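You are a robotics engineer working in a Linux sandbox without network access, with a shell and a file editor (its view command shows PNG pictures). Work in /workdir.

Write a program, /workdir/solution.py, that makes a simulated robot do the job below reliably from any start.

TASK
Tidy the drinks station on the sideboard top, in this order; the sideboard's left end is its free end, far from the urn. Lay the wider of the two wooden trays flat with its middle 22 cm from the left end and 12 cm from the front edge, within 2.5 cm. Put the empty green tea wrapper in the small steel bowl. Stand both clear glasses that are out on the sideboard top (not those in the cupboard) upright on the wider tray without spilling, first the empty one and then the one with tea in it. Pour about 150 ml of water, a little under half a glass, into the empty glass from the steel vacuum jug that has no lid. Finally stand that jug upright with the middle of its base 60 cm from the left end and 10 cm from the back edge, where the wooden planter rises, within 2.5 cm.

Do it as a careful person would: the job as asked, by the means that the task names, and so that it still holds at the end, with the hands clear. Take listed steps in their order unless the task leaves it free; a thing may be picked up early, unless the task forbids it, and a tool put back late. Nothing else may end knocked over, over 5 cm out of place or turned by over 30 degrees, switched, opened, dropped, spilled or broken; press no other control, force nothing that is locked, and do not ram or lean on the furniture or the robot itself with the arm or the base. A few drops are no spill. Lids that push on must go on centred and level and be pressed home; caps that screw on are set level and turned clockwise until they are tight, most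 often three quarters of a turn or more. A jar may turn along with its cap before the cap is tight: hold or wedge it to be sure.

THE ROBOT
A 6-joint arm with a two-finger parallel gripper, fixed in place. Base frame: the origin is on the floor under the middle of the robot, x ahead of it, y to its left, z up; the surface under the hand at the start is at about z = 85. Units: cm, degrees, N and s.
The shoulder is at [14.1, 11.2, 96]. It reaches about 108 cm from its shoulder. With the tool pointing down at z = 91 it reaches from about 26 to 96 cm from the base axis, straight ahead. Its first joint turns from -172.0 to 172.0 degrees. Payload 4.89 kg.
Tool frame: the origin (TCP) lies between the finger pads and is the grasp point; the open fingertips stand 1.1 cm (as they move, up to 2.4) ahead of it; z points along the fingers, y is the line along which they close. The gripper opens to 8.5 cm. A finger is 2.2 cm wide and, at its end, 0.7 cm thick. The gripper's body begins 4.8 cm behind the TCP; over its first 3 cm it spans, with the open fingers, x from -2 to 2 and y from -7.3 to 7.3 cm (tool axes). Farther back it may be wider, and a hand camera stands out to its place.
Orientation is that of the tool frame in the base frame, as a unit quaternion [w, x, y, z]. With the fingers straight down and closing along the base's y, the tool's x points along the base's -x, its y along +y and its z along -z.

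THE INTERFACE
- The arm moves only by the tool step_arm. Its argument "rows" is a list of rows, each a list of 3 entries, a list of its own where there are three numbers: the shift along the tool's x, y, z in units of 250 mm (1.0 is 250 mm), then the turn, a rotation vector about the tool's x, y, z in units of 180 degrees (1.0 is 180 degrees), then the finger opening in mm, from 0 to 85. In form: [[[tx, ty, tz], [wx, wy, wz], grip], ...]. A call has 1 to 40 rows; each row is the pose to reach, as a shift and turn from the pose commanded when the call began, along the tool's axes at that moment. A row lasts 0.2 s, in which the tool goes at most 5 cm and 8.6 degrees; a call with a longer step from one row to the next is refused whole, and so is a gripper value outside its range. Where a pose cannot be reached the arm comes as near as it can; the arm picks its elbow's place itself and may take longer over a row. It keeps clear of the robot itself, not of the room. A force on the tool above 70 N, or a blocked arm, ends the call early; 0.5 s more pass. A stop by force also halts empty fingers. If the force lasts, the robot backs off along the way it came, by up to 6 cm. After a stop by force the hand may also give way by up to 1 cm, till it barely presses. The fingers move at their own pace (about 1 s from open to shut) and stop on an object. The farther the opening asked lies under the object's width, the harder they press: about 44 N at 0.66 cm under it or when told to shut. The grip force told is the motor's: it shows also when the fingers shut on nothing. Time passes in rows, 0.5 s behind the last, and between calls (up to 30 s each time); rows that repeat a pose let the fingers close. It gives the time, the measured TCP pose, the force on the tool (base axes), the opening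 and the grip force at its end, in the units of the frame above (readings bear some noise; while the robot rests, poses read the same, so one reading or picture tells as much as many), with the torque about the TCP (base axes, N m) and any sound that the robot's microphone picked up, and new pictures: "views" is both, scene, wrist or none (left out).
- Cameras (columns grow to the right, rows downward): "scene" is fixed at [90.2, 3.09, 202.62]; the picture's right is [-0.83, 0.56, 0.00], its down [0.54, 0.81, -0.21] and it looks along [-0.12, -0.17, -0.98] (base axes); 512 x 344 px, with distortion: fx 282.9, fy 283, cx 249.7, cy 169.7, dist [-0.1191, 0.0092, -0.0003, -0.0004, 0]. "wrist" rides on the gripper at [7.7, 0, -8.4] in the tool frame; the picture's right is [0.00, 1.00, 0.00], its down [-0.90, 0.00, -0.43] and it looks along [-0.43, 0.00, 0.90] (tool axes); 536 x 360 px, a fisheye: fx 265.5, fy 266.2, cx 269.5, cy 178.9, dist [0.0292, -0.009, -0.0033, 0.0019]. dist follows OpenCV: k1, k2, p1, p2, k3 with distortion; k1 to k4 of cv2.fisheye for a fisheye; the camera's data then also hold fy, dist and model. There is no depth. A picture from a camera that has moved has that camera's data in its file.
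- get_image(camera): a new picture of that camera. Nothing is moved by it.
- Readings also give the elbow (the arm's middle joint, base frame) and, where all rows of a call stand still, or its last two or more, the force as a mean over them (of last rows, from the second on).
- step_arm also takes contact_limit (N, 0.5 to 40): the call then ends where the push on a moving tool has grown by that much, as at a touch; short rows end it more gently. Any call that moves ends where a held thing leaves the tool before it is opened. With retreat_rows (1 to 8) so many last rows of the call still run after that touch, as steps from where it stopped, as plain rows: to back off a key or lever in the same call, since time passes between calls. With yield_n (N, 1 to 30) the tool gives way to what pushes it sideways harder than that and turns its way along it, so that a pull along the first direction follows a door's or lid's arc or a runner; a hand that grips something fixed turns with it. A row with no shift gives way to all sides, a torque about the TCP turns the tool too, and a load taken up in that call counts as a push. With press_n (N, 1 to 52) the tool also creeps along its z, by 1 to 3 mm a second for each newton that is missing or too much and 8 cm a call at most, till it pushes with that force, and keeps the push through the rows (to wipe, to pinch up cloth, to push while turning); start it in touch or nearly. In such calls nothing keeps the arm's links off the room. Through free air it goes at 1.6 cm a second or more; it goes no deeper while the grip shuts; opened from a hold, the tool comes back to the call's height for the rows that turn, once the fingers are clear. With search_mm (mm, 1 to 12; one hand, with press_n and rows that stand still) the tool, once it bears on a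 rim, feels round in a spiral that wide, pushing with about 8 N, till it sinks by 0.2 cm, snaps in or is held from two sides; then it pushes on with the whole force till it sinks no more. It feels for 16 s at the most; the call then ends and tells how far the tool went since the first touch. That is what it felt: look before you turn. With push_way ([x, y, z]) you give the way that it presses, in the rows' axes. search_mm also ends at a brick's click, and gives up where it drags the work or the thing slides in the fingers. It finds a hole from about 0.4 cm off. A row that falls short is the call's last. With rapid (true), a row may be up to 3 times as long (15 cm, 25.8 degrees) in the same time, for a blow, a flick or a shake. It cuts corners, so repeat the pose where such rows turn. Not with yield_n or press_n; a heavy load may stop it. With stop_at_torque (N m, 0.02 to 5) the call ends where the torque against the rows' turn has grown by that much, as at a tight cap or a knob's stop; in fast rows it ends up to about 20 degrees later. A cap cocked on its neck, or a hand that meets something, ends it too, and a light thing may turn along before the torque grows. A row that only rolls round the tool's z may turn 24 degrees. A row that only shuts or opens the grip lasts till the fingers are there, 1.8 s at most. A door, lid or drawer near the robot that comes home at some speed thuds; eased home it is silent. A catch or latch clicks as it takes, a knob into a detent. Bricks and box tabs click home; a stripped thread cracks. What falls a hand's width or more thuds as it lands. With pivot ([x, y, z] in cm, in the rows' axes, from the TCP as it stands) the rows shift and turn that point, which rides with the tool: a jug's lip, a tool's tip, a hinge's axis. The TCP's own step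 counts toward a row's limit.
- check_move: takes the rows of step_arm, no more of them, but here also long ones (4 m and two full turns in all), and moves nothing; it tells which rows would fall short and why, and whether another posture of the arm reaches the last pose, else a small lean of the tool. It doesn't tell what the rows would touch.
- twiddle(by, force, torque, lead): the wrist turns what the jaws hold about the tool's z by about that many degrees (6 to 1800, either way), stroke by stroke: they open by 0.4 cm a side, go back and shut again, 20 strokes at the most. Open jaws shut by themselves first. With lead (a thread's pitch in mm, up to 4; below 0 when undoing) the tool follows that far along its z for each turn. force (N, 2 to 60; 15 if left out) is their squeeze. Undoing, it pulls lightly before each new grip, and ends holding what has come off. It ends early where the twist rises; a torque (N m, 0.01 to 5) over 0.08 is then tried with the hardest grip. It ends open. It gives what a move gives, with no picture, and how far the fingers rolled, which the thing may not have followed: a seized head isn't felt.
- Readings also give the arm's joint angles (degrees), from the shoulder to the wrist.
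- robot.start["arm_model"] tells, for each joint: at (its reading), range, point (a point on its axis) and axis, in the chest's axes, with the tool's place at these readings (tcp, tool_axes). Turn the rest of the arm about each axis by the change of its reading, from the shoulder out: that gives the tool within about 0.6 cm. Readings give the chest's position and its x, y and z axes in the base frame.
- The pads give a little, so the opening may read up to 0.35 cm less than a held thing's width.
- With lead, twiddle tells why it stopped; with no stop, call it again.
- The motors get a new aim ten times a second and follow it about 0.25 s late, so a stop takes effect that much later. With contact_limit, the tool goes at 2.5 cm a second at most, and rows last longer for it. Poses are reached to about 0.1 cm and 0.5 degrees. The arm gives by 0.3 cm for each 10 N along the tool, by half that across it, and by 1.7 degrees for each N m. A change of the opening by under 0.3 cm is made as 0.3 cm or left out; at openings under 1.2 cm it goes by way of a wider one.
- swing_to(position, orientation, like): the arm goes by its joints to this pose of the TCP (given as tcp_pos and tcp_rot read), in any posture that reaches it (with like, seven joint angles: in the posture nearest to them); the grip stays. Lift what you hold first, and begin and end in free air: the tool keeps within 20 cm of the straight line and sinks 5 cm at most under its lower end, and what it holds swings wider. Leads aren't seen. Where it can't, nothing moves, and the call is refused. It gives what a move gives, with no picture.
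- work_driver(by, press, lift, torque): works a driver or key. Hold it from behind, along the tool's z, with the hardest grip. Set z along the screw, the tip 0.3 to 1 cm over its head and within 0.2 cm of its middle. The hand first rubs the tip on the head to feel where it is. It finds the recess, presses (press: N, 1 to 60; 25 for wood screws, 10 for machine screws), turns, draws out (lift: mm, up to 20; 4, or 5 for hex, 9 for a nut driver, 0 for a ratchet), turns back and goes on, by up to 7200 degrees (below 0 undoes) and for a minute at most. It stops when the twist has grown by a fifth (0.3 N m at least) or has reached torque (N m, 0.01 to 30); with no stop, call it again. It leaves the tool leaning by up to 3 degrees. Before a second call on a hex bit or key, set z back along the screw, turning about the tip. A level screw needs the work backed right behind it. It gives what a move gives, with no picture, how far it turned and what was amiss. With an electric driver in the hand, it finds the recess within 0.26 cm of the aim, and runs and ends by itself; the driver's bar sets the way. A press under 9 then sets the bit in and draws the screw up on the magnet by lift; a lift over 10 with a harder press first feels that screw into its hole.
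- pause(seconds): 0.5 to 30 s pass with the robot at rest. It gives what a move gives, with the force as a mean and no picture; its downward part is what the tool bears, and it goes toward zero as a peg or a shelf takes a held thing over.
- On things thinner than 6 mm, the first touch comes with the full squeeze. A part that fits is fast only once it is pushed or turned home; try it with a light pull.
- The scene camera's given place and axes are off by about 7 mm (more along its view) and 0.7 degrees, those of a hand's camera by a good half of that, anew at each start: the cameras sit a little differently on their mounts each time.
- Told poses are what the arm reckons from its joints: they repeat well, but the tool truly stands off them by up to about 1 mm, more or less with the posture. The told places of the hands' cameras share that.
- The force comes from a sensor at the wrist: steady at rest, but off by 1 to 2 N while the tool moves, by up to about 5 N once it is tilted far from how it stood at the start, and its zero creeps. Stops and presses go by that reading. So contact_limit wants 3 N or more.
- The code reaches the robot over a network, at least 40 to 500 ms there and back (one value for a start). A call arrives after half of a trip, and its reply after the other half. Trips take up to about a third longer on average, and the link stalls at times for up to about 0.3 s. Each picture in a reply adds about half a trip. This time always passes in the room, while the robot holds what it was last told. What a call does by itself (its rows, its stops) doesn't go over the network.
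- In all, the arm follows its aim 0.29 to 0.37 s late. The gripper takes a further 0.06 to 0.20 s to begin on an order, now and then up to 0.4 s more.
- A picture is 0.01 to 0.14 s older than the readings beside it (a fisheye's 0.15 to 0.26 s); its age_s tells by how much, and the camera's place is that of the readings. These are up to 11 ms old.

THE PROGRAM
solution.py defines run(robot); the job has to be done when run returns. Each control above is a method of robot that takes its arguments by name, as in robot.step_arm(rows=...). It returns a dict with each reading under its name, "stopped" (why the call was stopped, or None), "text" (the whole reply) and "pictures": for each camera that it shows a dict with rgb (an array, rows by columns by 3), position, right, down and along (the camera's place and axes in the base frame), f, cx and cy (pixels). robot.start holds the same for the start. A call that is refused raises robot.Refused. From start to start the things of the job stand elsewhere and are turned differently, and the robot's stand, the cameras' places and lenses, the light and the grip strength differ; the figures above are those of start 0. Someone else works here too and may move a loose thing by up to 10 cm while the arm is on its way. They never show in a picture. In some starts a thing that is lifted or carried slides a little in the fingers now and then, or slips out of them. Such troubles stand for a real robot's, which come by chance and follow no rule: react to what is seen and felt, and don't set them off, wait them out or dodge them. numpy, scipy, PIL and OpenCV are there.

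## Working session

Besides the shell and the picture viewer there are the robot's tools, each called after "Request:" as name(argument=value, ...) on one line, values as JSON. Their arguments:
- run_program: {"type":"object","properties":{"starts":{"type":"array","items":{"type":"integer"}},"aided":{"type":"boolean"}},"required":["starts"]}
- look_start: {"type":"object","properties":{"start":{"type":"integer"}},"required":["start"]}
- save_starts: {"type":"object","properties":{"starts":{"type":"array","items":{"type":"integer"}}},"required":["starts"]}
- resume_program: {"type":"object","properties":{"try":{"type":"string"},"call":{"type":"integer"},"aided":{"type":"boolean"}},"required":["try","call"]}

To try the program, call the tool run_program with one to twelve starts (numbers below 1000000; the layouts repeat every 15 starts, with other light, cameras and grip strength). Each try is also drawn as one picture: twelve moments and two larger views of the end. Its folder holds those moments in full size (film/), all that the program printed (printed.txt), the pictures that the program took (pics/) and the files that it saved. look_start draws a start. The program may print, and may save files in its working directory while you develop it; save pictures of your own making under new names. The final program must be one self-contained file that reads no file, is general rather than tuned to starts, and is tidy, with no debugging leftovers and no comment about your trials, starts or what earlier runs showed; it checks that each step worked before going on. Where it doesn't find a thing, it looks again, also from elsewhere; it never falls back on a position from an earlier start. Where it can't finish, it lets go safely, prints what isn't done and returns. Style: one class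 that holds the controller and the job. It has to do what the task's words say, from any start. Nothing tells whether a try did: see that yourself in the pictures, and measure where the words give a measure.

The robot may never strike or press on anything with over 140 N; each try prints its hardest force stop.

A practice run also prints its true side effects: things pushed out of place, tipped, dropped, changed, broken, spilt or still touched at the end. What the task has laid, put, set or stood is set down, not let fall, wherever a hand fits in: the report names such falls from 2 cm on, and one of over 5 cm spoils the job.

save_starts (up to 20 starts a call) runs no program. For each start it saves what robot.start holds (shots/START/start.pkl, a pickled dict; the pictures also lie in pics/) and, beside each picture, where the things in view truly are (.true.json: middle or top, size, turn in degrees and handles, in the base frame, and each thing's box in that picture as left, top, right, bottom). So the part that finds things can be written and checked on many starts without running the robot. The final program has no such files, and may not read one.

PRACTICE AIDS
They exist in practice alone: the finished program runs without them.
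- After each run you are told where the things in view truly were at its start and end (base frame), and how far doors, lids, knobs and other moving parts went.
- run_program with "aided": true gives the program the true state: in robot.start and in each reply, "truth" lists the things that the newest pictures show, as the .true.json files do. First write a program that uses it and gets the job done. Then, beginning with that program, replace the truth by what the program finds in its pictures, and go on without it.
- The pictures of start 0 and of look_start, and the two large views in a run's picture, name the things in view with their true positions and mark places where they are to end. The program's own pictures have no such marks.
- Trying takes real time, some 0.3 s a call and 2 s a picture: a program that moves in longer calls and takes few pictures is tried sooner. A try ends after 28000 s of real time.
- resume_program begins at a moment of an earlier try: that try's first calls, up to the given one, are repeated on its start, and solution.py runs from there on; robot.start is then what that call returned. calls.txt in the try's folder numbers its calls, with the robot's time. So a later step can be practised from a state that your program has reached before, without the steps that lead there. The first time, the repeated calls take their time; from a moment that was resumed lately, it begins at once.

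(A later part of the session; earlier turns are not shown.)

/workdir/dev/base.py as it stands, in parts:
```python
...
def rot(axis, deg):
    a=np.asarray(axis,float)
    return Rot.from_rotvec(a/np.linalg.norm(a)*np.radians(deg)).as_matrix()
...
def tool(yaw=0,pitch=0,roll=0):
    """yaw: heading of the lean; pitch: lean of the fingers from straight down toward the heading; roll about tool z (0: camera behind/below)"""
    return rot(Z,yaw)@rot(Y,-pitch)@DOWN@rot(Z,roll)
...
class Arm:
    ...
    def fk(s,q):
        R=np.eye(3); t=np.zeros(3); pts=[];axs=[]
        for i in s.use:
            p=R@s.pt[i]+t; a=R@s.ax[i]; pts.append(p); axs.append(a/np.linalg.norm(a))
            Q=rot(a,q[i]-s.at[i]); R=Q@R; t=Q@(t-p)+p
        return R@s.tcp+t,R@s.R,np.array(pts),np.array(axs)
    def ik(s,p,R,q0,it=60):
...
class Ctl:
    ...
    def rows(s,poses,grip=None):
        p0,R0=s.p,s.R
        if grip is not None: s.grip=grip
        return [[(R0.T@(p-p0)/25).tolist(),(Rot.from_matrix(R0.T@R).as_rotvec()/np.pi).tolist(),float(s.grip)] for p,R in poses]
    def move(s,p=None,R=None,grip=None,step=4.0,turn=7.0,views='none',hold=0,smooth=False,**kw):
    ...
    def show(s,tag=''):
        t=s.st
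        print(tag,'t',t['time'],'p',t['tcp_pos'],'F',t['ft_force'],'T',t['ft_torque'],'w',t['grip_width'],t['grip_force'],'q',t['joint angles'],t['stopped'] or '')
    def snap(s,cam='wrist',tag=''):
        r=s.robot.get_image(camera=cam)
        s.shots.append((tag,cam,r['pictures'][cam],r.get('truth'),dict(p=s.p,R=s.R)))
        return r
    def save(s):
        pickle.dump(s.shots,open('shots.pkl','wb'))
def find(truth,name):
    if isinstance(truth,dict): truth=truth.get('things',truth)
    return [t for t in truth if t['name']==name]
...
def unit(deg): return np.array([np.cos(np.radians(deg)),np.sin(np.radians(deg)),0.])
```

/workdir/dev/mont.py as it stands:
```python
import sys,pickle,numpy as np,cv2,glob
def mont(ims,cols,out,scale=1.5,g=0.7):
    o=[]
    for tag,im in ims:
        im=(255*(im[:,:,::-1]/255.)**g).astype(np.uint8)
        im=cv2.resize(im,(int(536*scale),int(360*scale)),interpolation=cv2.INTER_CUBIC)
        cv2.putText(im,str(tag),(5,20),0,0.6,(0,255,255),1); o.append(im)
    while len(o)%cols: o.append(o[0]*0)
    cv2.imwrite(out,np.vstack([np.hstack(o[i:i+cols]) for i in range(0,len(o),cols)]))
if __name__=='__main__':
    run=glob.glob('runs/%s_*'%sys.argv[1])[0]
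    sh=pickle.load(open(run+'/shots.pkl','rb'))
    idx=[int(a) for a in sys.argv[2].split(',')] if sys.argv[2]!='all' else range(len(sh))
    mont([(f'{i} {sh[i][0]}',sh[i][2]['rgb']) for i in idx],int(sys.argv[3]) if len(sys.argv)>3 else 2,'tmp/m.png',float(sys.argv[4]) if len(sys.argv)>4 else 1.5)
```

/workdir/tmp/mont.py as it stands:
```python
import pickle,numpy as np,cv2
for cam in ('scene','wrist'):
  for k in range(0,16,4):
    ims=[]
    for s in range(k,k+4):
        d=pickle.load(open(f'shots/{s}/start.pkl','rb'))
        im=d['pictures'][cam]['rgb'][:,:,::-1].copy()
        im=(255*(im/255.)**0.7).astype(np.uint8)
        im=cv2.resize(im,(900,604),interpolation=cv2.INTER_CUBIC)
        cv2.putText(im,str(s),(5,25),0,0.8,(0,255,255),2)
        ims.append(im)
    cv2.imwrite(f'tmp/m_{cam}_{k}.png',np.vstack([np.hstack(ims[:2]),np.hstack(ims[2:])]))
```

Request:
run_program(starts=[1], aided=true)

```text
start 1: the program ran to its end; ended at 194 s after 92 calls; force stops 0; side effects: none; picture: runs/006_start1/film.png
truly, at the start (base frame, cm): wide wooden tray middle [89.7, 4.6, 85.9], turned -163.0 degrees; sideboard top top [68.9, -62.5, 85.0], turned -90.0 degrees; empty tea wrapper middle [43.7, -50.3, 86.1], its own corners [[40.6, -49.0, 86.1], [41.4, -54.1, 86.0], [48.3, -52.4, 86.0], [46.6, -45.9, 86.2]], 100% lying open; steel bowl middle [57.9, -16.9, 87.6], turned -12.0 degrees; glass middle [77.6, -42.3, 89.3], turned -82.0 degrees; glass middle [75.0, -24.0, 89.3], turned -90.0 degrees; open vacuum jug middle [97.0, 27.7, 99.9], turned 167.0 degrees; jug row's left end top [98.0, -24.5, 85.0], turned -90.0 degrees; narrow wooden tray middle [44.0, -50.0, 85.9], turned -90.0 degrees; torn wrapper scrap middle [57.8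, -16.9, 85.5], its own corners [[57.5, -18.1, 85.6], [59.5, -17.3, 85.4], [58.3, -16.6, 85.5], [56.5, -15.6, 85.5]], 100% lying open
truly, at the end (base frame, cm): wide wooden tray middle [89.7, 4.6, 85.9], turned -163.0 degrees; sideboard top top [68.9, -62.5, 85.0], turned -90.0 degrees; empty tea wrapper middle [43.7, -50.3, 86.1], its own corners [[40.6, -49.0, 86.1], [41.4, -54.1, 86.0], [48.3, -52.4, 86.0], [46.6, -45.9, 86.2]], 100% lying open; steel bowl middle [57.9, -16.9, 87.6], turned -12.0 degrees; glass middle [77.6, -42.3, 89.3], turned -82.0 degrees; glass middle [75.0, -24.0, 89.3], turned -90.0 degrees; open vacuum jug middle [93.5, 27.6, 99.9], turned 160.0 degrees; jug row's left end top [98.0, -24.5, 85.0], turned -90.0 degrees; white plant label middle [121.6, 38.2, 110.5], turned -90.0 degrees; young pot plant middle [119.3, 17.2, 107.7], turned -90.0 degrees; trailing pot plant middle [111.3, 52.6, 109.3], turned -90.0 degrees
 w 6.0 0.1 q [14.2, 46.4, 0.0, 37.9, 101.6, 100.5, 30.6] 
at t 145.8 p [87.54, 29.9, 109.5] F [0.0, 0.4, 0.5] T [-0.06, 0.01, 0.0] w 6.0 0.0 q [14.2, 46.4, 0.0, 37.9, 101.6, 100.5, 30.6] 
at t 148.8 p [87.54, 29.91, 109.5] F [-0.1, 0.9, 0.5] T [-0.12, 0.0, -0.01] w 6.0 0.0 q [14.2, 46.4, 0.0, 37.9, 101.6, 100.5, 30.6] 
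shut t 154.3 p [87.54, 29.89, 109.51] F [0.4, 0.6, 0.7] T [-0.27, -0.05, 0.03] w 2.57 26.6 q [14.2, 46.7, 0.0, 37.2, 100.8, 100.6, 30.5] 
lift t 158.6 p [87.62, 29.85, 110.24] F [0.8, 0.5, -7.4] T [-0.14, 0.22, -0.09] w 2.57 26.4 q [14.0, 47.1, 0.0, 35.1, 98.9, 100.1, 30.6] 
lift {'name': 'open vacuum jug', 'centre': [94.4, 27.7, 100.3], 'size': [18.2, 13.3, 29.8], 'yaw': 162.0, 'tilt': 3, 'foot_top_z': [84.9, 115.6], 'handles': [[86.9, 30.1, 106.7]]}
lift t 163.0 p [87.63, 29.93, 111.25] F [0.4, 1.0, -6.2] T [-0.14, 0.21, -0.07] w 2.57 26.1 q [14.1, 47.4, 0.0, 33.2, 97.4, 100.0, 30.6] 
lift {'name': 'open vacuum jug', 'centre': [93.7, 28.0, 100.8], 'size': [18.2, 13.3, 29.8], 'yaw': 162.0, 'tilt': 7, 'foot_top_z': [84.9, 116.7], 'handles': [[86.6, 30.3, 107.8]]}
lift t 167.4 p [87.58, 29.88, 112.45] F [0.8, 0.5, -7.2] T [-0.05, 0.23, -0.06] w 2.57 26.5 q [14.0, 47.8, 0.0, 30.6, 95.2, 99.9, 30.5] 
lift {'name': 'open vacuum jug', 'centre': [92.5, 28.3, 101.4], 'size': [18.2, 13.3, 29.8], 'yaw': 161.0, 'tilt': 12, 'foot_top_z': [84.9, 118.0], 'handles': [[86.1, 30.4, 109.2]]}
lift t 172.0 p [87.55, 29.88, 113.41] F [0.4, 0.4, -9.0] T [0.08, 0.09, -0.01] w 2.57 26.7 q [14.1, 48.2, 0.0, 28.6, 93.7, 100.2, 30.5] 
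lift {'name': 'open vacuum jug', 'centre': [91.3, 28.6, 101.9], 'size': [18.2, 13.3, 29.8], 'yaw': 161.0, 'tilt': 18, 'foot_top_z': [84.9, 118.9], 'handles': [[85.7, 30.5, 110.3]]}
hang t 177.5 p [87.55, 29.88, 113.41] F [0.3, 0.7, -8.8] T [0.01, 0.07, -0.01] w 2.57 27.2 q [14.1, 48.2, 0.0, 28.6, 93.8, 100.2, 30.5] 
hang t 181.4 p [87.55, 29.88, 113.41] F [0.6, 0.5, -8.9] T [0.02, 0.1, -0.01] w 2.57 26.6 q [14.1, 48.2, 0.0, 28.6, 93.8, 100.2, 30.5] 
hang {'name': 'open vacuum jug', 'centre': [91.3, 28.6, 101.9], 'size': [18.2, 13.3, 29.8], 'yaw': 161.0, 'tilt': 18, 'foot_top_z': [84.9, 118.9], 'handles': [[85.7, 30.5, 110.3]]}
down t 187.0 p [87.5, 29.86, 109.96] F [-2.6, 1.9, 2.4] T [-0.12, -0.22, 0.0] w 2.57 27.2 q [14.2, 46.0, 0.0, 38.1, 101.8, 100.7, 30.4] 
end {'name': 'open vacuum jug', 'centre': [93.5, 27.6, 99.9], 'size': [18.2, 13.3, 29.8], 'yaw': 160.0, 'tilt': 0, 'foot_top_z': [85.0, 114.8], 'handles': [[85.8, 30.4, 106.0]]}
```

```bash
cd /workdir && sed -e "s/'name': 'open vacuum jug', //; s/'size': \[[^]]*\], //; s/ q \[.*//" runs/006_start1/printed.txt | cut -c1-160 | head -42
```

```text
before {'centre': [97.0, 27.7, 99.9], 'yaw': 167.0, 'tilt': 0, 'foot_top_z': [85.0, 114.8], 'handles': [[89.0, 29.5, 106.0]]}
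at t 16.5 p [89.04, 29.49, 105.97] F [-1.4, 1.4, 0.9] T [-0.03, 0.04, -0.2] w 6.04 0.1
at t 19.6 p [89.04, 29.49, 105.97] F [-1.8, 1.2, 0.6] T [-0.02, 0.0, -0.16] w 6.04 0.0
at t 22.6 p [89.04, 29.49, 105.97] F [-1.7, 1.0, 0.9] T [-0.01, 0.03, -0.13] w 6.04 0.1
shut t 28.0 p [89.04, 29.49, 105.97] F [-1.1, 1.0, 0.7] T [0.02, -0.04, -0.06] w 2.48 26.7
lift t 33.2 p [89.13, 29.45, 107.02] F [0.1, 1.0, -6.5] T [-0.01, 0.08, -0.17] w 2.48 27.0
lift {'centre': [96.6, 27.7, 100.4], 'yaw': 167.0, 'tilt': 4, 'foot_top_z': [85.0, 115.9], 'handles': [[89.0, 29.5, 107.0]]}
lift t 37.6 p [89.05, 29.46, 108.04] F [-0.7, 0.7, -5.9] T [0.01, 0.07, -0.13] w 2.48 26.8
lift {'centre': [96.0, 27.8, 100.9], 'yaw': 167.0, 'tilt': 7, 'foot_top_z': [85.0, 116.9], 'handles': [[88.8, 29.5, 108.0]]}
lift t 42.0 p [89.06, 29.46, 109.06] F [-0.8, 0.5, -5.1] T [0.01, 0.15, -0.13] w 2.48 26.6
lift {'centre': [95.4, 28.0, 101.4], 'yaw': 167.0, 'tilt': 12, 'foot_top_z': [84.9, 117.9], 'handles': [[88.8, 29.6, 109.1]]}
lift t 46.3 p [89.03, 29.46, 109.99] F [0.0, 0.7, -7.1] T [-0.01, 0.05, -0.16] w 2.48 26.9
lift {'centre': [94.6, 28.1, 101.8], 'yaw': 167.0, 'tilt': 17, 'foot_top_z': [84.9, 118.7], 'handles': [[88.6, 29.6, 110.0]]}
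hang t 51.8 p [89.03, 29.46, 109.99] F [0.3, 0.7, -6.8] T [0.0, 0.06, -0.17] w 2.48 26.9
hang t 55.8 p [89.03, 29.46, 109.99] F [-0.2, 0.6, -6.6] T [-0.01, 0.04, -0.15] w 2.48 26.2
hang {'centre': [94.6, 28.1, 101.8], 'yaw': 167.0, 'tilt': 17, 'foot_top_z': [84.9, 118.7], 'handles': [[88.6, 29.6, 110.0]]}
down t 61.2 p [88.9, 29.56, 106.3] F [-4.3, 1.0, 1.3] T [-0.02, -0.05, -0.11] w 2.48 26.7
before {'centre': [96.4, 27.6, 99.9], 'yaw': 166.0, 'tilt': 0, 'foot_top_z': [85.0, 114.8], 'handles': [[88.4, 29.7, 106.0]]}
at t 79.7 p [89.2, 29.47, 108.85] F [-0.6, 1.4, 0.9] T [-0.13, 0.03, -0.12] w 6.04 0.0
at t 82.7 p [89.2, 29.47, 108.85] F [-0.8, 1.4, 1.3] T [-0.13, 0.03, -0.12] w 6.04 0.1
at t 85.7 p [89.2, 29.47, 108.85] F [-0.8, 1.1, 1.0] T [-0.1, 0.0, -0.09] w 6.04 0.1
shut t 90.8 p [89.2, 29.46, 108.85] F [-1.1, 1.3, 0.8] T [-0.13, -0.03, -0.08] w 2.57 26.6
lift t 95.2 p [89.25, 29.43, 109.81] F [0.3, 1.1, -7.1] T [-0.12, 0.03, -0.13] w 2.57 26.6
lift {'centre': [95.8, 27.8, 100.4], 'yaw': 165.0, 'tilt': 3, 'foot_top_z': [85.0, 115.8], 'handles': [[88.2, 29.7, 107.0]]}
lift t 100.5 p [89.24, 29.46, 110.9] F [0.9, 0.7, -7.4] T [-0.06, 0.15, -0.1] w 2.57 26.3
lift {'centre': [95.0, 28.0, 101.0], 'yaw': 165.0, 'tilt': 8, 'foot_top_z': [85.0, 117.0], 'handles': [[87.9, 29.8, 108.1]]}
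lift t 104.8 p [89.24, 29.42, 111.94] F [-0.9, 1.0, -6.6] T [-0.09, -0.02, -0.08] w 2.57 26.6
lift {'centre': [94.0, 28.1, 101.5], 'yaw': 165.0, 'tilt': 13, 'foot_top_z': [84.9, 118.1], 'handles': [[87.5, 29.9, 109.3]]}
lift t 109.1 p [89.24, 29.5, 112.87] F [0.2, 1.0, -8.6] T [-0.09, 0.1, -0.12] w 2.6 26.6
lift {'centre': [92.7, 28.4, 102.0], 'yaw': 164.0, 'tilt': 19, 'foot_top_z': [84.9, 119.1], 'handles': [[87.1, 30.1, 110.4]]}
hang t 114.6 p [89.24, 29.5, 112.87] F [-0.1, 0.9, -8.9] T [-0.1, 0.03, -0.11] w 2.6 25.7
hang t 118.6 p [89.24, 29.5, 112.87] F [0.4, 0.7, -8.5] T [-0.07, 0.09, -0.09] w 2.6 25.8
hang {'centre': [92.7, 28.4, 102.0], 'yaw': 164.0, 'tilt': 19, 'foot_top_z': [84.9, 119.1], 'handles': [[87.1, 30.1, 110.4]]}
down t 124.4 p [89.01, 29.49, 109.11] F [-2.8, 2.9, 0.9] T [-0.2, -0.08, -0.17] w 2.6 25.5
before {'centre': [94.8, 27.5, 99.9], 'yaw': 162.0, 'tilt': 0, 'foot_top_z': [85.0, 114.8], 'handles': [[87.0, 30.0, 106.0]]}
at t 142.8 p [87.54, 29.9, 109.5] F [-0.4, 0.8, 0.5] T [-0.11, -0.05, 0.0] w 6.0 0.1
at t 145.8 p [87.54, 29.9, 109.5] F [0.0, 0.4, 0.5] T [-0.06, 0.01, 0.0] w 6.0 0.0
at t 148.8 p [87.54, 29.91, 109.5] F [-0.1, 0.9, 0.5] T [-0.12, 0.0, -0.01] w 6.0 0.0
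shut t 154.3 p [87.54, 29.89, 109.51] F [0.4, 0.6, 0.7] T [-0.27, -0.05, 0.03] w 2.57 26.6
lift t 158.6 p [87.62, 29.85, 110.24] F [0.8, 0.5, -7.4] T [-0.14, 0.22, -0.09] w 2.57 26.4
lift {'centre': [94.4, 27.7, 100.3], 'yaw': 162.0, 'tilt': 3, 'foot_top_z': [84.9, 115.6], 'handles': [[86.9, 30.1, 106.7]]}
lift t 163.0 p [87.63, 29.93, 111.25] F [0.4, 1.0, -6.2] T [-0.14, 0.21, -0.07] w 2.57 26.1
```

```bash
cd /workdir && cat > tmp/ik1.py <<'E'
exec(open('dev/base.py').read())
st=pickle.load(open('shots/1/start.pkl','rb')); A=Arm(st); q0=np.array(st['joint angles'])
def allik(p,R):
    out=[]
    az=np.degrees(np.arctan2(p[1],p[0]))
    for j5 in (0,100,200):
      for j6 in (60,-60,130,-130):
        q,e=A.ik(np.array(p,float),R,[az-10,20,0,90,j5,j6,0],150)
        if e>1e-3: continue
        q[4]=(q[4]+76)%360-76; q[5]=(q[5]+180)%360-180; q[6]=(q[6]+180)%360-180
        if q[3]<0 or abs(q[0]-az)>80: continue
        if not any(np.abs(q-o).max()<1 for o in out): out.append(q)
    return out
if __name__=='__main__':
  for name,p,R in [('side',[89,29.5,103],tool(77,90)),('side far',[94,24.5,103],tool(77,90)),('side far',[94,34.5,103],tool(77,90)),('pre',[91,14.5,103],tool(77,90)),('p70',[94,24.5,103],tool(77,70)),('goal',[101,-19,103],tool(0,90)),('goal',[93.5,-22,103],tool(45,90)),('goal',[96,-20,103],tool(30,90)),
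     ('pour',[43,-5,110],tool(0,90)),('pour',[60,30,110],tool(0,90)),('pour',[60,-5,110],tool(45,90))]:
    for q in allik(p,R): print(name,p,q,'w1',A.fk(q)[2][3],'w2',A.fk(q)[2][5])
E
python3 tmp/ik1.py
```

```text
side [89, 29.5, 103] [ -5.57  72.87   0.    40.45 203.31   7.43  -0.  ] w1 [82.32 -6.73 93.01] w2 [ 85.8   15.65 103.  ]
side [89, 29.5, 103] [  -5.57   61.98    0.     32.37    4.36   -7.43 -179.98] w1 [ 82.31  -6.73 113.  ] w2 [ 85.8   15.65 103.  ]
side [89, 29.5, 103] [ -5.57  61.99   0.    32.34   4.33  -7.43 180.  ] w1 [ 82.32  -6.73 113.  ] w2 [ 85.8   15.65 103.  ]
side far [94, 24.5, 103] [ -8.72  88.35   0.     7.83 186.15   4.29  -0.03] w1 [ 86.62 -11.64  93.01] w2 [ 90.8   10.65 103.  ]
pre [91, 14.5, 103] [-16.16  78.     0.    29.57 197.58  -3.16   0.01] w1 [ 82.02 -21.29  93.01] w2 [ 87.8    0.65 103.  ]
pre [91, 14.5, 103] [ -16.16   69.39    0.     17.62   -2.94    3.16 -179.95] w1 [ 82.01 -21.28 113.  ] w2 [ 87.8    0.65 103.  ]
p70 [94, 24.5, 103] [ -7.7   54.77   0.    52.58 121.61  20.66 -74.81] w1 [ 77.58  -8.95 108.82] w2 [ 90.99  11.49 107.86]
goal [101, -19, 103] [-25.57  65.57   0.    56.09 211.66  64.44  -0.  ] w1 [ 71.31 -30.46  93.01] w2 [ 86.79 -19.   103.  ]
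goal [101, -19, 103] [-25.57  52.77   0.    50.07  12.84 -64.44 180.  ] w1 [ 71.31 -30.45 113.  ] w2 [ 86.79 -19.   103.  ]
goal [93.5, -22, 103] [-38.65  79.24   0.    26.94 196.18   6.35  -0.  ] w1 [ 68.45 -49.04  93.01] w2 [ 83.45 -32.05 103.  ]
goal [93.5, -22, 103] [ -38.65   71.81    0.     12.73   -5.46   -6.35 -180.  ] w1 [ 68.45 -49.03 113.  ] w2 [ 83.45 -32.05 103.  ]
goal [96, -20, 103] [-35.09  69.92   0.    46.74 206.66  24.92  -0.  ] w1 [ 67.73 -42.5   93.01] w2 [ 83.69 -27.1  103.  ]
goal [96, -20, 103] [-35.09  58.2    0.    39.72   7.91 -24.92 180.  ] w1 [ 67.73 -42.5  113.  ] w2 [ 83.69 -27.1  103.  ]
pour [60, 30, 110] [ 26.71  27.85   0.   121.06 238.92 116.71  -0.  ] w1 [ 41.5   18.66 100.01] w2 [ 45.79  30.   110.  ]
pour [60, 30, 110] [  26.71    7.24    0.    110.36   27.6  -116.71  180.  ] w1 [ 41.5   18.66 120.  ] w2 [ 45.79  30.   110.  ]
pour [60, -5, 110] [-49.12   8.22   0.   109.21  27.44   4.12 180.  ] w1 [ 33.28 -30.43 120.  ] w2 [ 49.95 -15.05 110.  ]
pour [60, -5, 110] [ -49.12    8.22    0.    109.22   27.47    4.12 -179.97] w1 [ 33.27 -30.43 120.  ] w2 [ 49.95 -15.05 110.  ]
pour [60, -5, 110] [-49.12  28.49   0.   119.81 238.29  -4.11  -0.01] w1 [ 33.28 -30.43 100.  ] w2 [ 49.95 -15.05 110.  ]
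```

```bash
cd /workdir && cat > dev/e3.py <<'E'
def run(robot):
    c=Ctl(robot); T=robot.start['truth']
    def jug(tag):
        r=c.snap('scene',tag); j=find(r['truth'],'open vacuum jug')[0]; print(tag,{k:j[k] for k in ('centre','yaw','tilt','foot_top_z','handles')}); return j
    def rest(tag,s=1.0):
        c.st=robot.pause(seconds=s); c.show(tag)
    c.move([65,5,115],tool())
    for pitch,dz,deep in ((60,-1,0.3),):
        j=jug('before'); h=np.array(j['handles'][0])+[0,0,dz]; yaw=j['yaw']-90
        R=tool(yaw,pitch); h=h-R[:,2]*deep
        c.move(h-R[:,2]*10,R,grip=40); c.snap('wrist','pre'); c.show('pre')
        c.move(h,R,step=2,contact_limit=10); rest('at'); c.snap('wrist','at')
        c.move(grip=0,hold=6); rest('shut'); c.snap('wrist','shut')
        for k in range(6):
            c.move(c.p+[0,0,1],step=0.5); rest('lift'); jug('lift')
        c.snap('wrist','lifted'); rest('hang',3); rest('hang',3); jug('hang')
        c.move(h,R,step=0.5); rest('down'); c.move(grip=40,hold=6); c.move(h-R[:,2]*10,R)
    jug('end')
    import time
    F=[]
    for k in range(150):
        t=robot.pause(seconds=0.5); F.append([t['time']]+t['ft_force']+t['ft_torque'])
    np.save('F.npy',np.array(F))
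    c.save()
E
cat dev/base.py dev/e3.py > solution.py
```

```text
(no output)
```

Request:
run_program(starts=[1], aided=true)

```text
start 1: the program ran to its end; ended at 298 s after 187 calls; force stops 0; side effects: none; picture: runs/007_start1/film.png
truly, at the start (base frame, cm): wide wooden tray middle [89.7, 4.6, 85.9], turned -163.0 degrees; sideboard top top [68.9, -62.5, 85.0], turned -90.0 degrees; empty tea wrapper middle [43.7, -50.3, 86.1], its own corners [[40.6, -49.0, 86.1], [41.4, -54.1, 86.0], [48.3, -52.4, 86.0], [46.6, -45.9, 86.2]], 100% lying open; steel bowl middle [57.9, -16.9, 87.6], turned -12.0 degrees; glass middle [77.6, -42.3, 89.3], turned -82.0 degrees; glass middle [75.0, -24.0, 89.3], turned -90.0 degrees; open vacuum jug middle [97.0, 27.7, 99.9], turned 167.0 degrees; jug row's left end top [98.0, -24.5, 85.0], turned -90.0 degrees; narrow wooden tray middle [44.0, -50.0, 85.9], turned -90.0 degrees; torn wrapper scrap middle [57.8, -16.9, 85.5], its own corners [[57.5, -18.1, 85.6], [59.5, -17.3, 85.4], [58.3, -16.6, 85.5], [56.5, -15.6, 85.5]], 100% lying open
truly, at the end (base frame, cm): wide wooden tray middle [89.7, 4.6, 85.9], turned -163.0 degrees; sideboard top top [68.9, -62.5, 85.0], turned -90.0 degrees; empty tea wrapper middle [43.7, -50.3, 86.1], its own corners [[40.6, -49.0, 86.1], [41.4, -54.1, 86.0], [48.3, -52.4, 86.0], [46.6, -45.9, 86.2]], 100% lying open; steel bowl middle [57.9, -16.9, 87.6], turned -12.0 degrees; glass middle [77.6, -42.3, 89.3], turned -82.0 degrees; glass middle [75.0, -24.0, 89.3], turned -90.0 degrees; open vacuum jug middle [96.7, 27.3, 99.9], turned 164.0 degrees; jug row's left end top [98.0, -24.5, 85.0], turned -90.0 degrees; young pot plant middle [119.3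, 17.2, 107.7], turned -90.0 degrees; white plant label middle [121.6, 38.2, 110.5], turned -90.0 degrees; spiky pot plant middle [118.7, -4.8, 117.9], turned -90.0 degrees; trailing pot plant middle [111.3, 52.6, 109.3], turned -90.0 degrees
 105.17] F [-1.2, -0.5, -0.4] T [0.14, -0.22, -0.14] w 4.05 0.1 q [-3.4, 45.7, 0.0, 61.1, 123.2, 31.2, -71.1] 
shut t 22.2 p [88.93, 29.3, 105.18] F [-2.2, 0.2, -0.4] T [0.05, -0.71, -0.21] w 1.6 27.3 q [-3.3, 45.6, 0.0, 61.4, 124.2, 31.3, -71.2] 
lift t 26.5 p [89.0, 29.29, 106.08] F [0.6, -0.9, -5.6] T [0.27, -0.54, -0.05] w 1.51 26.7 q [-3.3, 45.3, 0.0, 60.6, 122.8, 31.3, -71.2] 
lift {'centre': [96.8, 27.7, 100.3], 'yaw': 167.0, 'tilt': 3, 'foot_top_z': [85.0, 115.7], 'handles': [[89.1, 29.5, 106.8]]}
lift t 30.7 p [88.97, 29.32, 106.98] F [-1.2, -0.6, -10.1] T [0.37, 0.31, -0.18] w 1.56 26.7 q [-3.4, 45.1, 0.0, 59.1, 119.7, 31.1, -71.1] 
lift {'centre': [96.4, 27.8, 100.8], 'yaw': 166.0, 'tilt': 6, 'foot_top_z': [85.0, 116.6], 'handles': [[89.1, 29.5, 107.7]]}
lift t 35.0 p [88.98, 29.31, 108.08] F [-1.0, -0.5, -12.0] T [0.48, 0.66, -0.14] w 1.8 26.4 q [-3.4, 44.5, 0.0, 58.9, 120.0, 31.1, -71.0] 
lift {'centre': [95.9, 27.5, 101.3], 'yaw': 164.0, 'tilt': 10, 'foot_top_z': [84.9, 117.7], 'handles': [[89.2, 29.5, 108.7]]}
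lift t 39.3 p [88.93, 29.27, 109.07] F [-1.4, -0.2, -12.3] T [0.5, 0.6, -0.19] w 1.8 26.7 q [-3.4, 44.1, 0.0, 58.2, 118.9, 31.1, -71.0] 
lift {'centre': [95.8, 27.4, 102.3], 'yaw': 164.0, 'tilt': 10, 'foot_top_z': [85.8, 118.7], 'handles': [[89.1, 29.5, 109.7]]}
lift t 44.5 p [88.97, 29.26, 110.22] F [-1.4, -0.8, -12.5] T [0.56, 0.61, -0.17] w 1.8 26.9 q [-3.4, 43.8, 0.0, 57.0, 117.3, 31.1, -71.0] 
lift {'centre': [95.8, 27.4, 103.4], 'yaw': 164.0, 'tilt': 10, 'foot_top_z': [86.9, 119.8], 'handles': [[89.1, 29.5, 110.9]]}
lift t 48.9 p [88.98, 29.29, 111.17] F [-1.2, -0.9, -11.3] T [0.42, 0.64, -0.13] w 1.8 27.1 q [-3.4, 43.5, 0.0, 56.1, 116.2, 31.1, -71.0] 
lift {'centre': [95.8, 27.4, 104.3], 'yaw': 164.0, 'tilt': 10, 'foot_top_z': [87.9, 120.8], 'handles': [[89.1, 29.5, 111.8]]}
hang t 54.5 p [88.98, 29.29, 111.17] F [-1.1, -0.7, -11.5] T [0.44, 0.64, -0.13] w 1.8 26.7 q [-3.4, 43.5, 0.0, 56.1, 116.2, 31.1, -71.0] 
hang t 58.5 p [88.98, 29.29, 111.17] F [-1.2, -0.8, -11.3] T [0.43, 0.65, -0.13] w 1.8 27.0 q [-3.4, 43.5, 0.0, 56.1, 116.2, 31.1, -71.0] 
hang {'centre': [95.8, 27.4, 104.3], 'yaw': 164.0, 'tilt': 10, 'foot_top_z': [87.9, 120.8], 'handles': [[89.1, 29.5, 111.8]]}
down t 65.1 p [88.87, 29.22, 105.53] F [-4.1, -0.1, 2.0] T [0.05, -0.71, -0.12] w 1.51 26.6 q [-3.3, 45.0, 0.0, 62.1, 125.5, 32.0, -71.5] 
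end {'centre': [96.7, 27.3, 99.9], 'yaw': 164.0, 'tilt': 0, 'foot_top_z': [85.0, 114.8], 'handles': [[88.8, 29.5, 106.0]]}
```

```bash
cd /workdir; cut -c1-200 runs/007_start1/printed.txt; python3 -c "
import numpy as np
np.set_printoptions(precision=3,suppress=True,linewidth=150)
F=np.load('runs/007_start1/F.npy'); print(F[-1,0]-F[0,0],F[:,1:].std(0)); print(F[:,3])
for lag in (1,2,4,8,16,32,64): print(lag,np.std(F[lag:,1:]-F[:-lag,1:],0))
"; python3 dev/mont.py 007 1,2,3,10 2 1.2
```

```text
before {'centre': [97.0, 27.7, 99.9], 'yaw': 167.0, 'tilt': 0, 'foot_top_z': [85.0, 114.8], 'handles': [[89.0, 29.5, 106.0]]}
pre t 8.3 p [86.96, 20.74, 110.15] F [-1.2, -1.3, -1.0] T [0.27, -0.22, -0.12] w 4.05 0.1 q [-9.9, 38.9, 0.0, 62.4, 106.4, 30.3, -83.9] 
at t 16.2 p [88.94, 29.29, 105.17] F [-1.2, -0.5, -0.4] T [0.14, -0.22, -0.14] w 4.05 0.1 q [-3.4, 45.7, 0.0, 61.1, 123.2, 31.2, -71.1] 
shut t 22.2 p [88.93, 29.3, 105.18] F [-2.2, 0.2, -0.4] T [0.05, -0.71, -0.21] w 1.6 27.3 q [-3.3, 45.6, 0.0, 61.4, 124.2, 31.3, -71.2] 
lift t 26.5 p [89.0, 29.29, 106.08] F [0.6, -0.9, -5.6] T [0.27, -0.54, -0.05] w 1.51 26.7 q [-3.3, 45.3, 0.0, 60.6, 122.8, 31.3, -71.2] 
lift {'centre': [96.8, 27.7, 100.3], 'yaw': 167.0, 'tilt': 3, 'foot_top_z': [85.0, 115.7], 'handles': [[89.1, 29.5, 106.8]]}
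lift t 30.7 p [88.97, 29.32, 106.98] F [-1.2, -0.6, -10.1] T [0.37, 0.31, -0.18] w 1.56 26.7 q [-3.4, 45.1, 0.0, 59.1, 119.7, 31.1, -71.1] 
lift {'centre': [96.4, 27.8, 100.8], 'yaw': 166.0, 'tilt': 6, 'foot_top_z': [85.0, 116.6], 'handles': [[89.1, 29.5, 107.7]]}
lift t 35.0 p [88.98, 29.31, 108.08] F [-1.0, -0.5, -12.0] T [0.48, 0.66, -0.14] w 1.8 26.4 q [-3.4, 44.5, 0.0, 58.9, 120.0, 31.1, -71.0] 
lift {'centre': [95.9, 27.5, 101.3], 'yaw': 164.0, 'tilt': 10, 'foot_top_z': [84.9, 117.7], 'handles': [[89.2, 29.5, 108.7]]}
lift t 39.3 p [88.93, 29.27, 109.07] F [-1.4, -0.2, -12.3] T [0.5, 0.6, -0.19] w 1.8 26.7 q [-3.4, 44.1, 0.0, 58.2, 118.9, 31.1, -71.0] 
lift {'centre': [95.8, 27.4, 102.3], 'yaw': 164.0, 'tilt': 10, 'foot_top_z': [85.8, 118.7], 'handles': [[89.1, 29.5, 109.7]]}
lift t 44.5 p [88.97, 29.26, 110.22] F [-1.4, -0.8, -12.5] T [0.56, 0.61, -0.17] w 1.8 26.9 q [-3.4, 43.8, 0.0, 57.0, 117.3, 31.1, -71.0] 
lift {'centre': [95.8, 27.4, 103.4], 'yaw': 164.0, 'tilt': 10, 'foot_top_z': [86.9, 119.8], 'handles': [[89.1, 29.5, 110.9]]}
lift t 48.9 p [88.98, 29.29, 111.17] F [-1.2, -0.9, -11.3] T [0.42, 0.64, -0.13] w 1.8 27.1 q [-3.4, 43.5, 0.0, 56.1, 116.2, 31.1, -71.0] 
lift {'centre': [95.8, 27.4, 104.3], 'yaw': 164.0, 'tilt': 10, 'foot_top_z': [87.9, 120.8], 'handles': [[89.1, 29.5, 111.8]]}
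hang t 54.5 p [88.98, 29.29, 111.17] F [-1.1, -0.7, -11.5] T [0.44, 0.64, -0.13] w 1.8 26.7 q [-3.4, 43.5, 0.0, 56.1, 116.2, 31.1, -71.0] 
hang t 58.5 p [88.98, 29.29, 111.17] F [-1.2, -0.8, -11.3] T [0.43, 0.65, -0.13] w 1.8 27.0 q [-3.4, 43.5, 0.0, 56.1, 116.2, 31.1, -71.0] 
hang {'centre': [95.8, 27.4, 104.3], 'yaw': 164.0, 'tilt': 10, 'foot_top_z': [87.9, 120.8], 'handles': [[89.1, 29.5, 111.8]]}
down t 65.1 p [88.87, 29.22, 105.53] F [-4.1, -0.1, 2.0] T [0.05, -0.71, -0.12] w 1.51 26.6 q [-3.3, 45.0, 0.0, 62.1, 125.5, 32.0, -71.5] 
end {'centre': [96.7, 27.3, 99.9], 'yaw': 164.0, 'tilt': 0, 'foot_top_z': [85.0, 114.8], 'handles': [[88.8, 29.5, 106.0]]}
225.3 [0.198 0.18  0.188 0.026 0.016 0.025]
[-1.1 -1.  -1.  -1.  -0.8 -1.2 -0.9 -1.4 -1.2 -0.8 -1.2 -1.  -1.2 -1.1 -1.  -0.9 -1.  -1.4 -0.9 -0.9 -0.9 -1.  -0.8 -1.  -1.2 -0.5 -1.4 -1.1 -1.3
 -0.9 -0.8 -0.7 -0.9 -1.1 -1.2 -1.3 -1.2 -0.6 -1.  -0.9 -1.3 -1.  -0.8 -1.2 -0.9 -0.9 -1.  -1.  -0.9 -0.9 -1.  -1.2 -1.2 -1.  -1.  -0.8 -1.1 -1.3
 -1.2 -0.9 -1.1 -1.  -1.  -1.  -1.1 -1.  -0.8 -1.4 -1.1 -0.7 -1.  -0.7 -0.8 -1.1 -1.  -1.4 -0.9 -1.1 -1.  -1.1 -0.8 -0.9 -0.8 -1.3 -1.1 -0.8 -0.8
 -0.9 -0.9 -0.9 -0.7 -0.7 -0.8 -0.7 -0.8 -0.7 -1.2 -0.6 -0.8 -1.  -0.9 -1.1 -0.9 -1.  -0.9 -0.8 -0.9 -1.  -1.  -0.8 -0.8 -0.8 -0.8 -1.1 -1.  -0.8
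 -1.  -0.8 -0.7 -0.7 -0.7 -0.9 -1.1 -1.1 -0.7 -1.1 -1.1 -0.9 -0.8 -0.9 -1.  -0.8 -0.8 -0.9 -1.1 -1.  -0.8 -0.7 -0.9 -0.7 -0.5 -1.  -0.8 -1.1 -1.3
 -1.  -0.9 -1.1 -0.7 -1.2]
1 [0.266 0.25  0.254 0.032 0.021 0.032]
2 [0.285 0.26  0.254 0.035 0.022 0.033]
4 [0.278 0.253 0.271 0.036 0.022 0.034]
8 [0.293 0.264 0.253 0.035 0.024 0.035]
16 [0.278 0.246 0.242 0.033 0.022 0.034]
32 [0.269 0.242 0.261 0.035 0.021 0.033]
64 [0.269 0.249 0.285 0.039 0.021 0.032]
```

View /workdir/tmp/m.png

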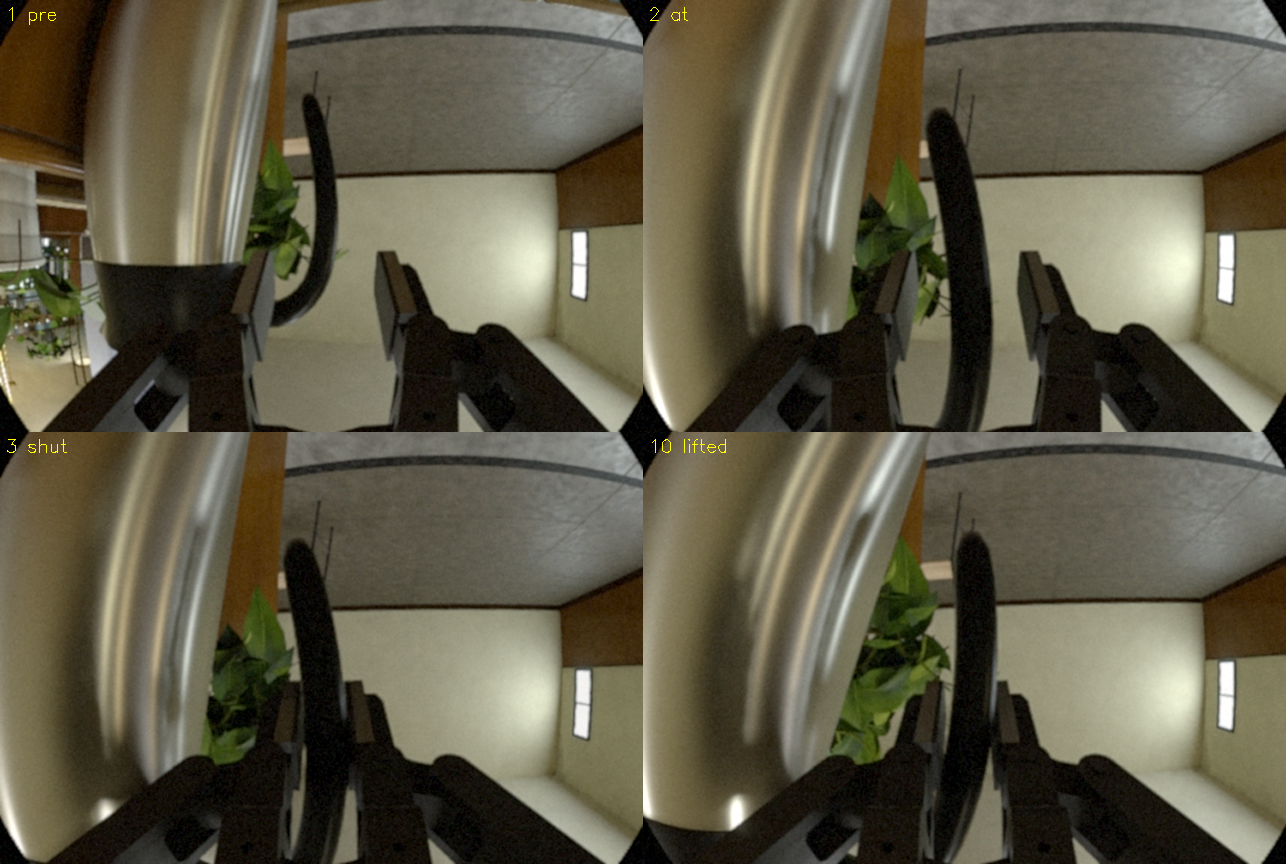

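```bash
cd /workdir && cat > tmp/ik2.py <<'E'
exec(open('dev/base.py').read())
st=pickle.load(open('shots/1/start.pkl','rb')); A=Arm(st)
def jugpose(base,sp,tilt,pitch,gz=19):
    Rj=rot(Z,sp)@rot(Y,tilt)
    return np.array(base)+Rj@[-10.6,0,gz], Rj@tool(90,pitch)
def lippose(lip,sp,tilt,pitch):
    Rj=rot(Z,sp)@rot(Y,tilt); return jugpose(np.array(lip)-Rj@[6,0,29.5],sp,tilt,pitch)
def track(q,a,b,n=15):
    w=Rot.from_matrix(a[1].T@b[1]).as_rotvec(); mx=0
    for t in np.linspace(0,1,n)[1:]:
        q2,e=A.ik(a[0]+t*(b[0]-a[0]),a[1]@Rot.from_rotvec(w*t).as_matrix(),q); mx=max(mx,np.abs(q2-q).max()); q=q2
    return q,round(e,3),round(mx,1)
for pitch in (45,60):
  for jb in ([104.4,32.2,85],[99.4,22,85]):
    a=jugpose(jb,-13,0,pitch); q,e=A.ik(*a,[-3,45,0,61,123,31,-71],200); print('grasp',pitch,q,e)
  for sp in (-90,-70,-50):
    a=jugpose(jb,-13,0,pitch); qq=q
    b=jugpose([55,30,90],sp,0,pitch); qq,e,mx=track(qq,a,b); a=b; print(' sp',sp,'carry',qq,e,mx)
    for tilt,lz in ((30,112),(60,103),(75,98),(90,97)):
        b=lippose([43.7,21,lz],sp,tilt,pitch); qq,e,mx=track(qq,a,b); a=b; f=A.fk(qq)[2]; print('   ',tilt,qq,e,mx,'w1',f[3],'w2',f[4])
  for sp in (-90,-75,-60,-45):
    a=jugpose(jb,-13,0,pitch); b=jugpose([101,-29.5,85],sp,0,pitch); qq,e,mx=track(q,a,b); f=A.fk(qq)[2]; print(' goal',sp,qq,e,mx,'tcp',b[0],'w1',f[3],'w2',f[4])
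E
python3 tmp/ik2.py
```

```text
grasp 45 [  3.04  58.44   0.    31.25 105.14  47.19 -67.87] 7.53025281490067e-07
grasp 45 [ -4.15  44.77   0.    54.89 108.41  45.68 -77.57] 4.845083327510968e-06
 sp -90 carry [ 36.8    9.79   0.   107.56 156.03 115.07  27.88] 0.0 11.1
    30 [ 36.7   -5.62   0.   126.5  172.68  98.    45.48] 0.0 1.4 w1 [ 29.22  18.19 118.18] w2 [ 21.63  28.37 118.18]
    60 [ 23.49  -5.26   0.   138.65 201.78  73.75  61.47] 0.0 2.5 w1 [ 28.27  10.45 111.39] w2 [ 23.21  22.1  111.4 ]
    75 [ 13.88   0.72   0.   145.35 223.92  60.44  73.21] 0.0 1.8 w1 [ 27.59   6.07 105.98] w2 [ 24.54  18.4  105.98]
    90 [  2.65   4.25   0.   148.28 242.53  47.66  90.  ] 0.0 1.5 w1 [ 27.17   1.69 103.6 ] w2 [ 26.58  14.38 103.61]
 sp -70 carry [ 31.99   2.24   0.   117.32 163.93  98.45   8.54] 0.0 10.0
    30 [ 29.59 -17.63   0.   135.36 168.73  76.66  28.64] 0.0 1.6 w1 [ 24.63  11.39 118.26] w2 [ 18.36  22.44 118.27]
    60 [ 10.68 -16.2    0.   145.33 188.56  44.05  44.79] 0.0 2.4 w1 [ 24.1    4.14 112.08] w2 [ 21.74  16.62 112.08]
    75 [ -0.61  -6.66   0.   150.47 210.34  27.36  58.18] 0.0 2.1 w1 [ 24.22   0.52 106.58] w2 [ 24.35  13.22 106.58]
    90 [-11.25   4.79   0.   147.65 242.43  13.76  90.  ] 0.0 3.7 w1 [ 27.4   -3.53 103.6 ] w2 [ 29.88   8.92 103.61]
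 sp -50 carry [ 23.29  -5.43   0.   124.6  162.93  78.28 -11.98] 0.0 9.5
    30 [ 14.77 -33.86   0.   140.91 145.66  51.6    1.35] 0.0 2.4 w1 [ 19.16   4.2  119.8 ] w2 [ 15.92  16.48 119.8 ]
    60 [ -3.68 -35.71   0.   143.92 122.28  21.38  -7.15] 0.0 2.6 w1 [ 18.45  -0.09 118.26] w2 [ 19.26  12.59 118.26]
    75 [-11.54 -32.06   0.   139.37  79.87  11.9  -38.68] 0.0 4.1 w1 [ 20.7   -2.28 120.36] w2 [ 23.25  10.16 120.35]
    90 [-17.59 -14.7    0.   124.86  20.16  12.58 -90.  ] 0.0 5.1 w1 [ 31.01  -7.18 123.6 ] w2 [ 34.84   4.93 123.6 ]
 goal -90 [-23.27  51.57   0.    50.3  144.44  73.78 -16.92] 0.0 5.1 tcp [101.  -18.9 104. ] w1 [ 72.1  -27.66 114.36] w2 [ 77.12 -15.99 114.36]
 goal -75 [-27.11  48.81   0.    54.2  139.59  61.7  -32.58] 0.0 3.7 tcp [ 98.26 -19.26 104.  ] w1 [ 68.79 -31.34 115.16] w2 [ 74.58 -20.03 115.16]
 goal -60 [-30.71  48.21   0.    52.96 127.24  51.93 -51.58] 0.0 2.4 tcp [ 95.7  -20.32 104.  ] w1 [ 66.67 -35.21 116.73] w2 [ 73.16 -24.29 116.73]
 goal -45 [-33.67  50.6    0.    44.95 106.66  46.11 -74.17] 0.0 3.3 tcp [ 93.5 -22.  104. ] w1 [ 66.2  -39.24 119.19] w2 [ 73.24 -28.67 119.19]
grasp 60 [  0.51  56.92   0.    43.13 122.09  32.64 -64.33] 2.071250707082175e-06
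grasp 60 [ -6.95  45.02   0.    62.4  117.76  30.55 -78.03] 5.269005541680763e-05
 sp -90 carry [ 39.6   14.36   0.   113.52 181.03 123.51  22.48] 0.0 15.9
    30 [ 43.74   2.04   0.   128.68 192.25 114.72  46.46] 0.0 1.7 w1 [ 28.07  22.1  112.9 ] w2 [ 19.29  31.28 112.91]
    60 [ 34.71   2.48   0.   137.35 215.21  97.89  65.48] 0.0 1.8 w1 [ 27.9   16.03 108.51] w2 [ 20.66  26.47 108.51]
    75 [ 27.33   6.07   0.   143.29 231.92  88.2   76.7 ] 0.0 1.3 w1 [ 27.42  11.87 104.54] w2 [ 21.59  23.15 104.54]
    90 [ 17.64   4.95   0.   147.45 242.4   77.64  90.  ] 0.0 1.0 w1 [ 26.58   7.29 103.6 ] w2 [ 22.74  19.39 103.61]
 sp -70 carry [ 33.16   6.42   0.   124.6  190.36 101.37   6.67] 0.0 12.9
    30 [ 36.53 -10.71   0.   140.49 194.12  90.39  33.88] 0.0 2.0 w1 [ 23.44  13.8  112.68] w2 [ 15.88  24.01 112.68]
    60 [ 20.89  -9.28   0.   147.82 212.55  65.2   56.58] 0.0 1.9 w1 [ 23.59   7.47 108.57] w2 [ 19.07  19.34 108.57]
    75 [  9.37  -2.57   0.   152.33 230.12  50.63  70.79] 0.0 1.4 w1 [ 23.48   3.6  104.59] w2 [ 21.41  16.14 104.6 ]
    90 [ -3.44  -0.09   0.   153.   242.91  36.56  90.  ] 0.0 1.6 w1 [ 23.79  -0.36 103.6 ] w2 [ 24.55  12.32 103.61]
 sp -50 carry [ 21.4   -1.75   0.   133.13 190.03  73.97  -9.55] 0.0 9.8
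    30 [ 16.84 -30.95   0.   150.37 177.6   55.23  14.2 ] 0.0 2.6 w1 [ 17.55   4.24 113.2 ] w2 [ 13.87  16.39 113.2 ]
    60 [ -2.   -29.12   0.   155.25 180.89  25.67  30.94] 0.0 2.4 w1 [ 16.99   0.33 110.02] w2 [ 17.44  13.02 110.02]
    75 [-11.55 -20.64   0.   158.58 189.04  11.89  38.64] 0.0 1.1 w1 [ 17.19  -1.56 106.67] w2 [ 19.73  10.88 106.67]
    90 [-19.23   1.87   0.   150.96 242.49   0.77  89.66] 0.0 27.4 w1 [ 24.44  -5.68 103.61] w2 [ 28.62   6.31 103.61]
 goal -90 [-24.43  51.95   0.    59.81 169.38  69.02 -12.8 ] 0.0 7.9 tcp [101.  -18.9 104. ] w1 [ 69.91 -28.25 107.66] w2 [ 75.16 -16.69 107.67]
 goal -75 [-29.07  49.86   0.    62.77 163.85  52.96 -25.83] 0.0 5.6 tcp [ 98.26 -19.26 104.  ] w1 [ 66.36 -32.74 108.31] w2 [ 72.53 -21.64 108.32]
 goal -60 [-33.21  49.2    0.    61.44 148.62  39.37 -44.72] 0.0 3.2 tcp [ 95.7  -20.32 104.  ] w1 [ 64.   -37.11 109.95] w2 [ 70.95 -26.49 109.96]
 goal -45 [-36.35  50.27   0.    53.87 118.76  31.11 -73.07] 0.0 2.8 tcp [ 93.5 -22.  104. ] w1 [ 63.36 -41.32 113.58] w2 [ 70.89 -31.1  113.58]
```

```bash
cd /workdir && cat > dev/e4.py <<'E'
def run(robot):
    c=Ctl(robot); T=robot.start['truth']
    def tr(name,cam='scene',tag=''):
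        r=c.snap(cam,tag); return find(r['truth'],name)
    def rest(tag,s=1.0):
        c.st=robot.pause(seconds=s); c.show(tag)
    top=np.array(find(T,'sideboard top')[0]['top']); front=top[0]-37.2; left=top[1]+98.2
    t=find(T,'wide wooden tray')[0]; cen=np.array(t['centre']); yaw=t['yaw']+180
    c.move([65,0,112],tool())
    c.move([cen[0],cen[1],90],tool(yaw-0),grip=85)
    c.move([cen[0],cen[1],86],step=0.4,contact_limit=4); c.show('touch')
    p0=c.p; goal=np.array([front+12,left-22,p0[2]])
    c.st=robot.step_arm(rows=c.rows([(c.p,c.R)]*4),views='none',press_n=20); c.show('press')
    p0=c.p; goal[2]=p0[2]; n=40
    poses=[(p0+(goal-p0)*k/n,tool(yaw+(90-yaw)*k/n)) for k in range(1,n+1)]
    c.st=robot.step_arm(rows=c.rows(poses),views='none',press_n=20); c.show('drag')
    c.move(c.p+[0,0,20]); t=tr('wide wooden tray','wrist')[0]; print(t)
    tc=np.array(t['centre'])
    gl=sorted(find(T,'glass'),key=lambda g:g['centre'][1])
    for g,dy,via in ((gl[0],6.3,[[87,-30],[80,-8]]),(gl[1],-6.3,[[70,-5]])):
        g=np.array(g['centre']); g[2]=85
        def gp(b,yaw): 
            R=rot(Z,yaw)@rot(X,5)@tool(0,15); return b+unit(yaw-90)*4.5+[0,0,8.2],R
        p,R=gp(g,-25)
        c.move(p+[0,0,12],R,grip=35); c.snap('wrist','over'); c.move(p,R,step=2,contact_limit=5); rest('at'); c.snap('wrist','at')
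        c.move(grip=0,hold=5); rest('shut'); c.snap('wrist','shut')
        c.move(c.p+[0,0,3],step=1); rest('lift',3); print(tr('glass','wrist','lift'))
        for v in via: c.move(*gp(np.array([v[0],v[1],88.]),0),smooth=True,step=2.5)
        b=np.array([tc[0],tc[1]+dy,88.]); c.move(*gp(b,0),smooth=True,step=2.5); rest('over'); print(tr('glass','wrist','over'))
        c.move(c.p-[0,0,3],step=0.2,contact_limit=4); rest('down'); c.move(grip=30,hold=5); c.move(c.p+[0,0,12],step=2); print(tr('glass','wrist','placed'))
    c.move([65,10,115],tool(20,20))
    c.save()
E
cat dev/base.py dev/e4.py > solution.py
```

```text
(no output)
```

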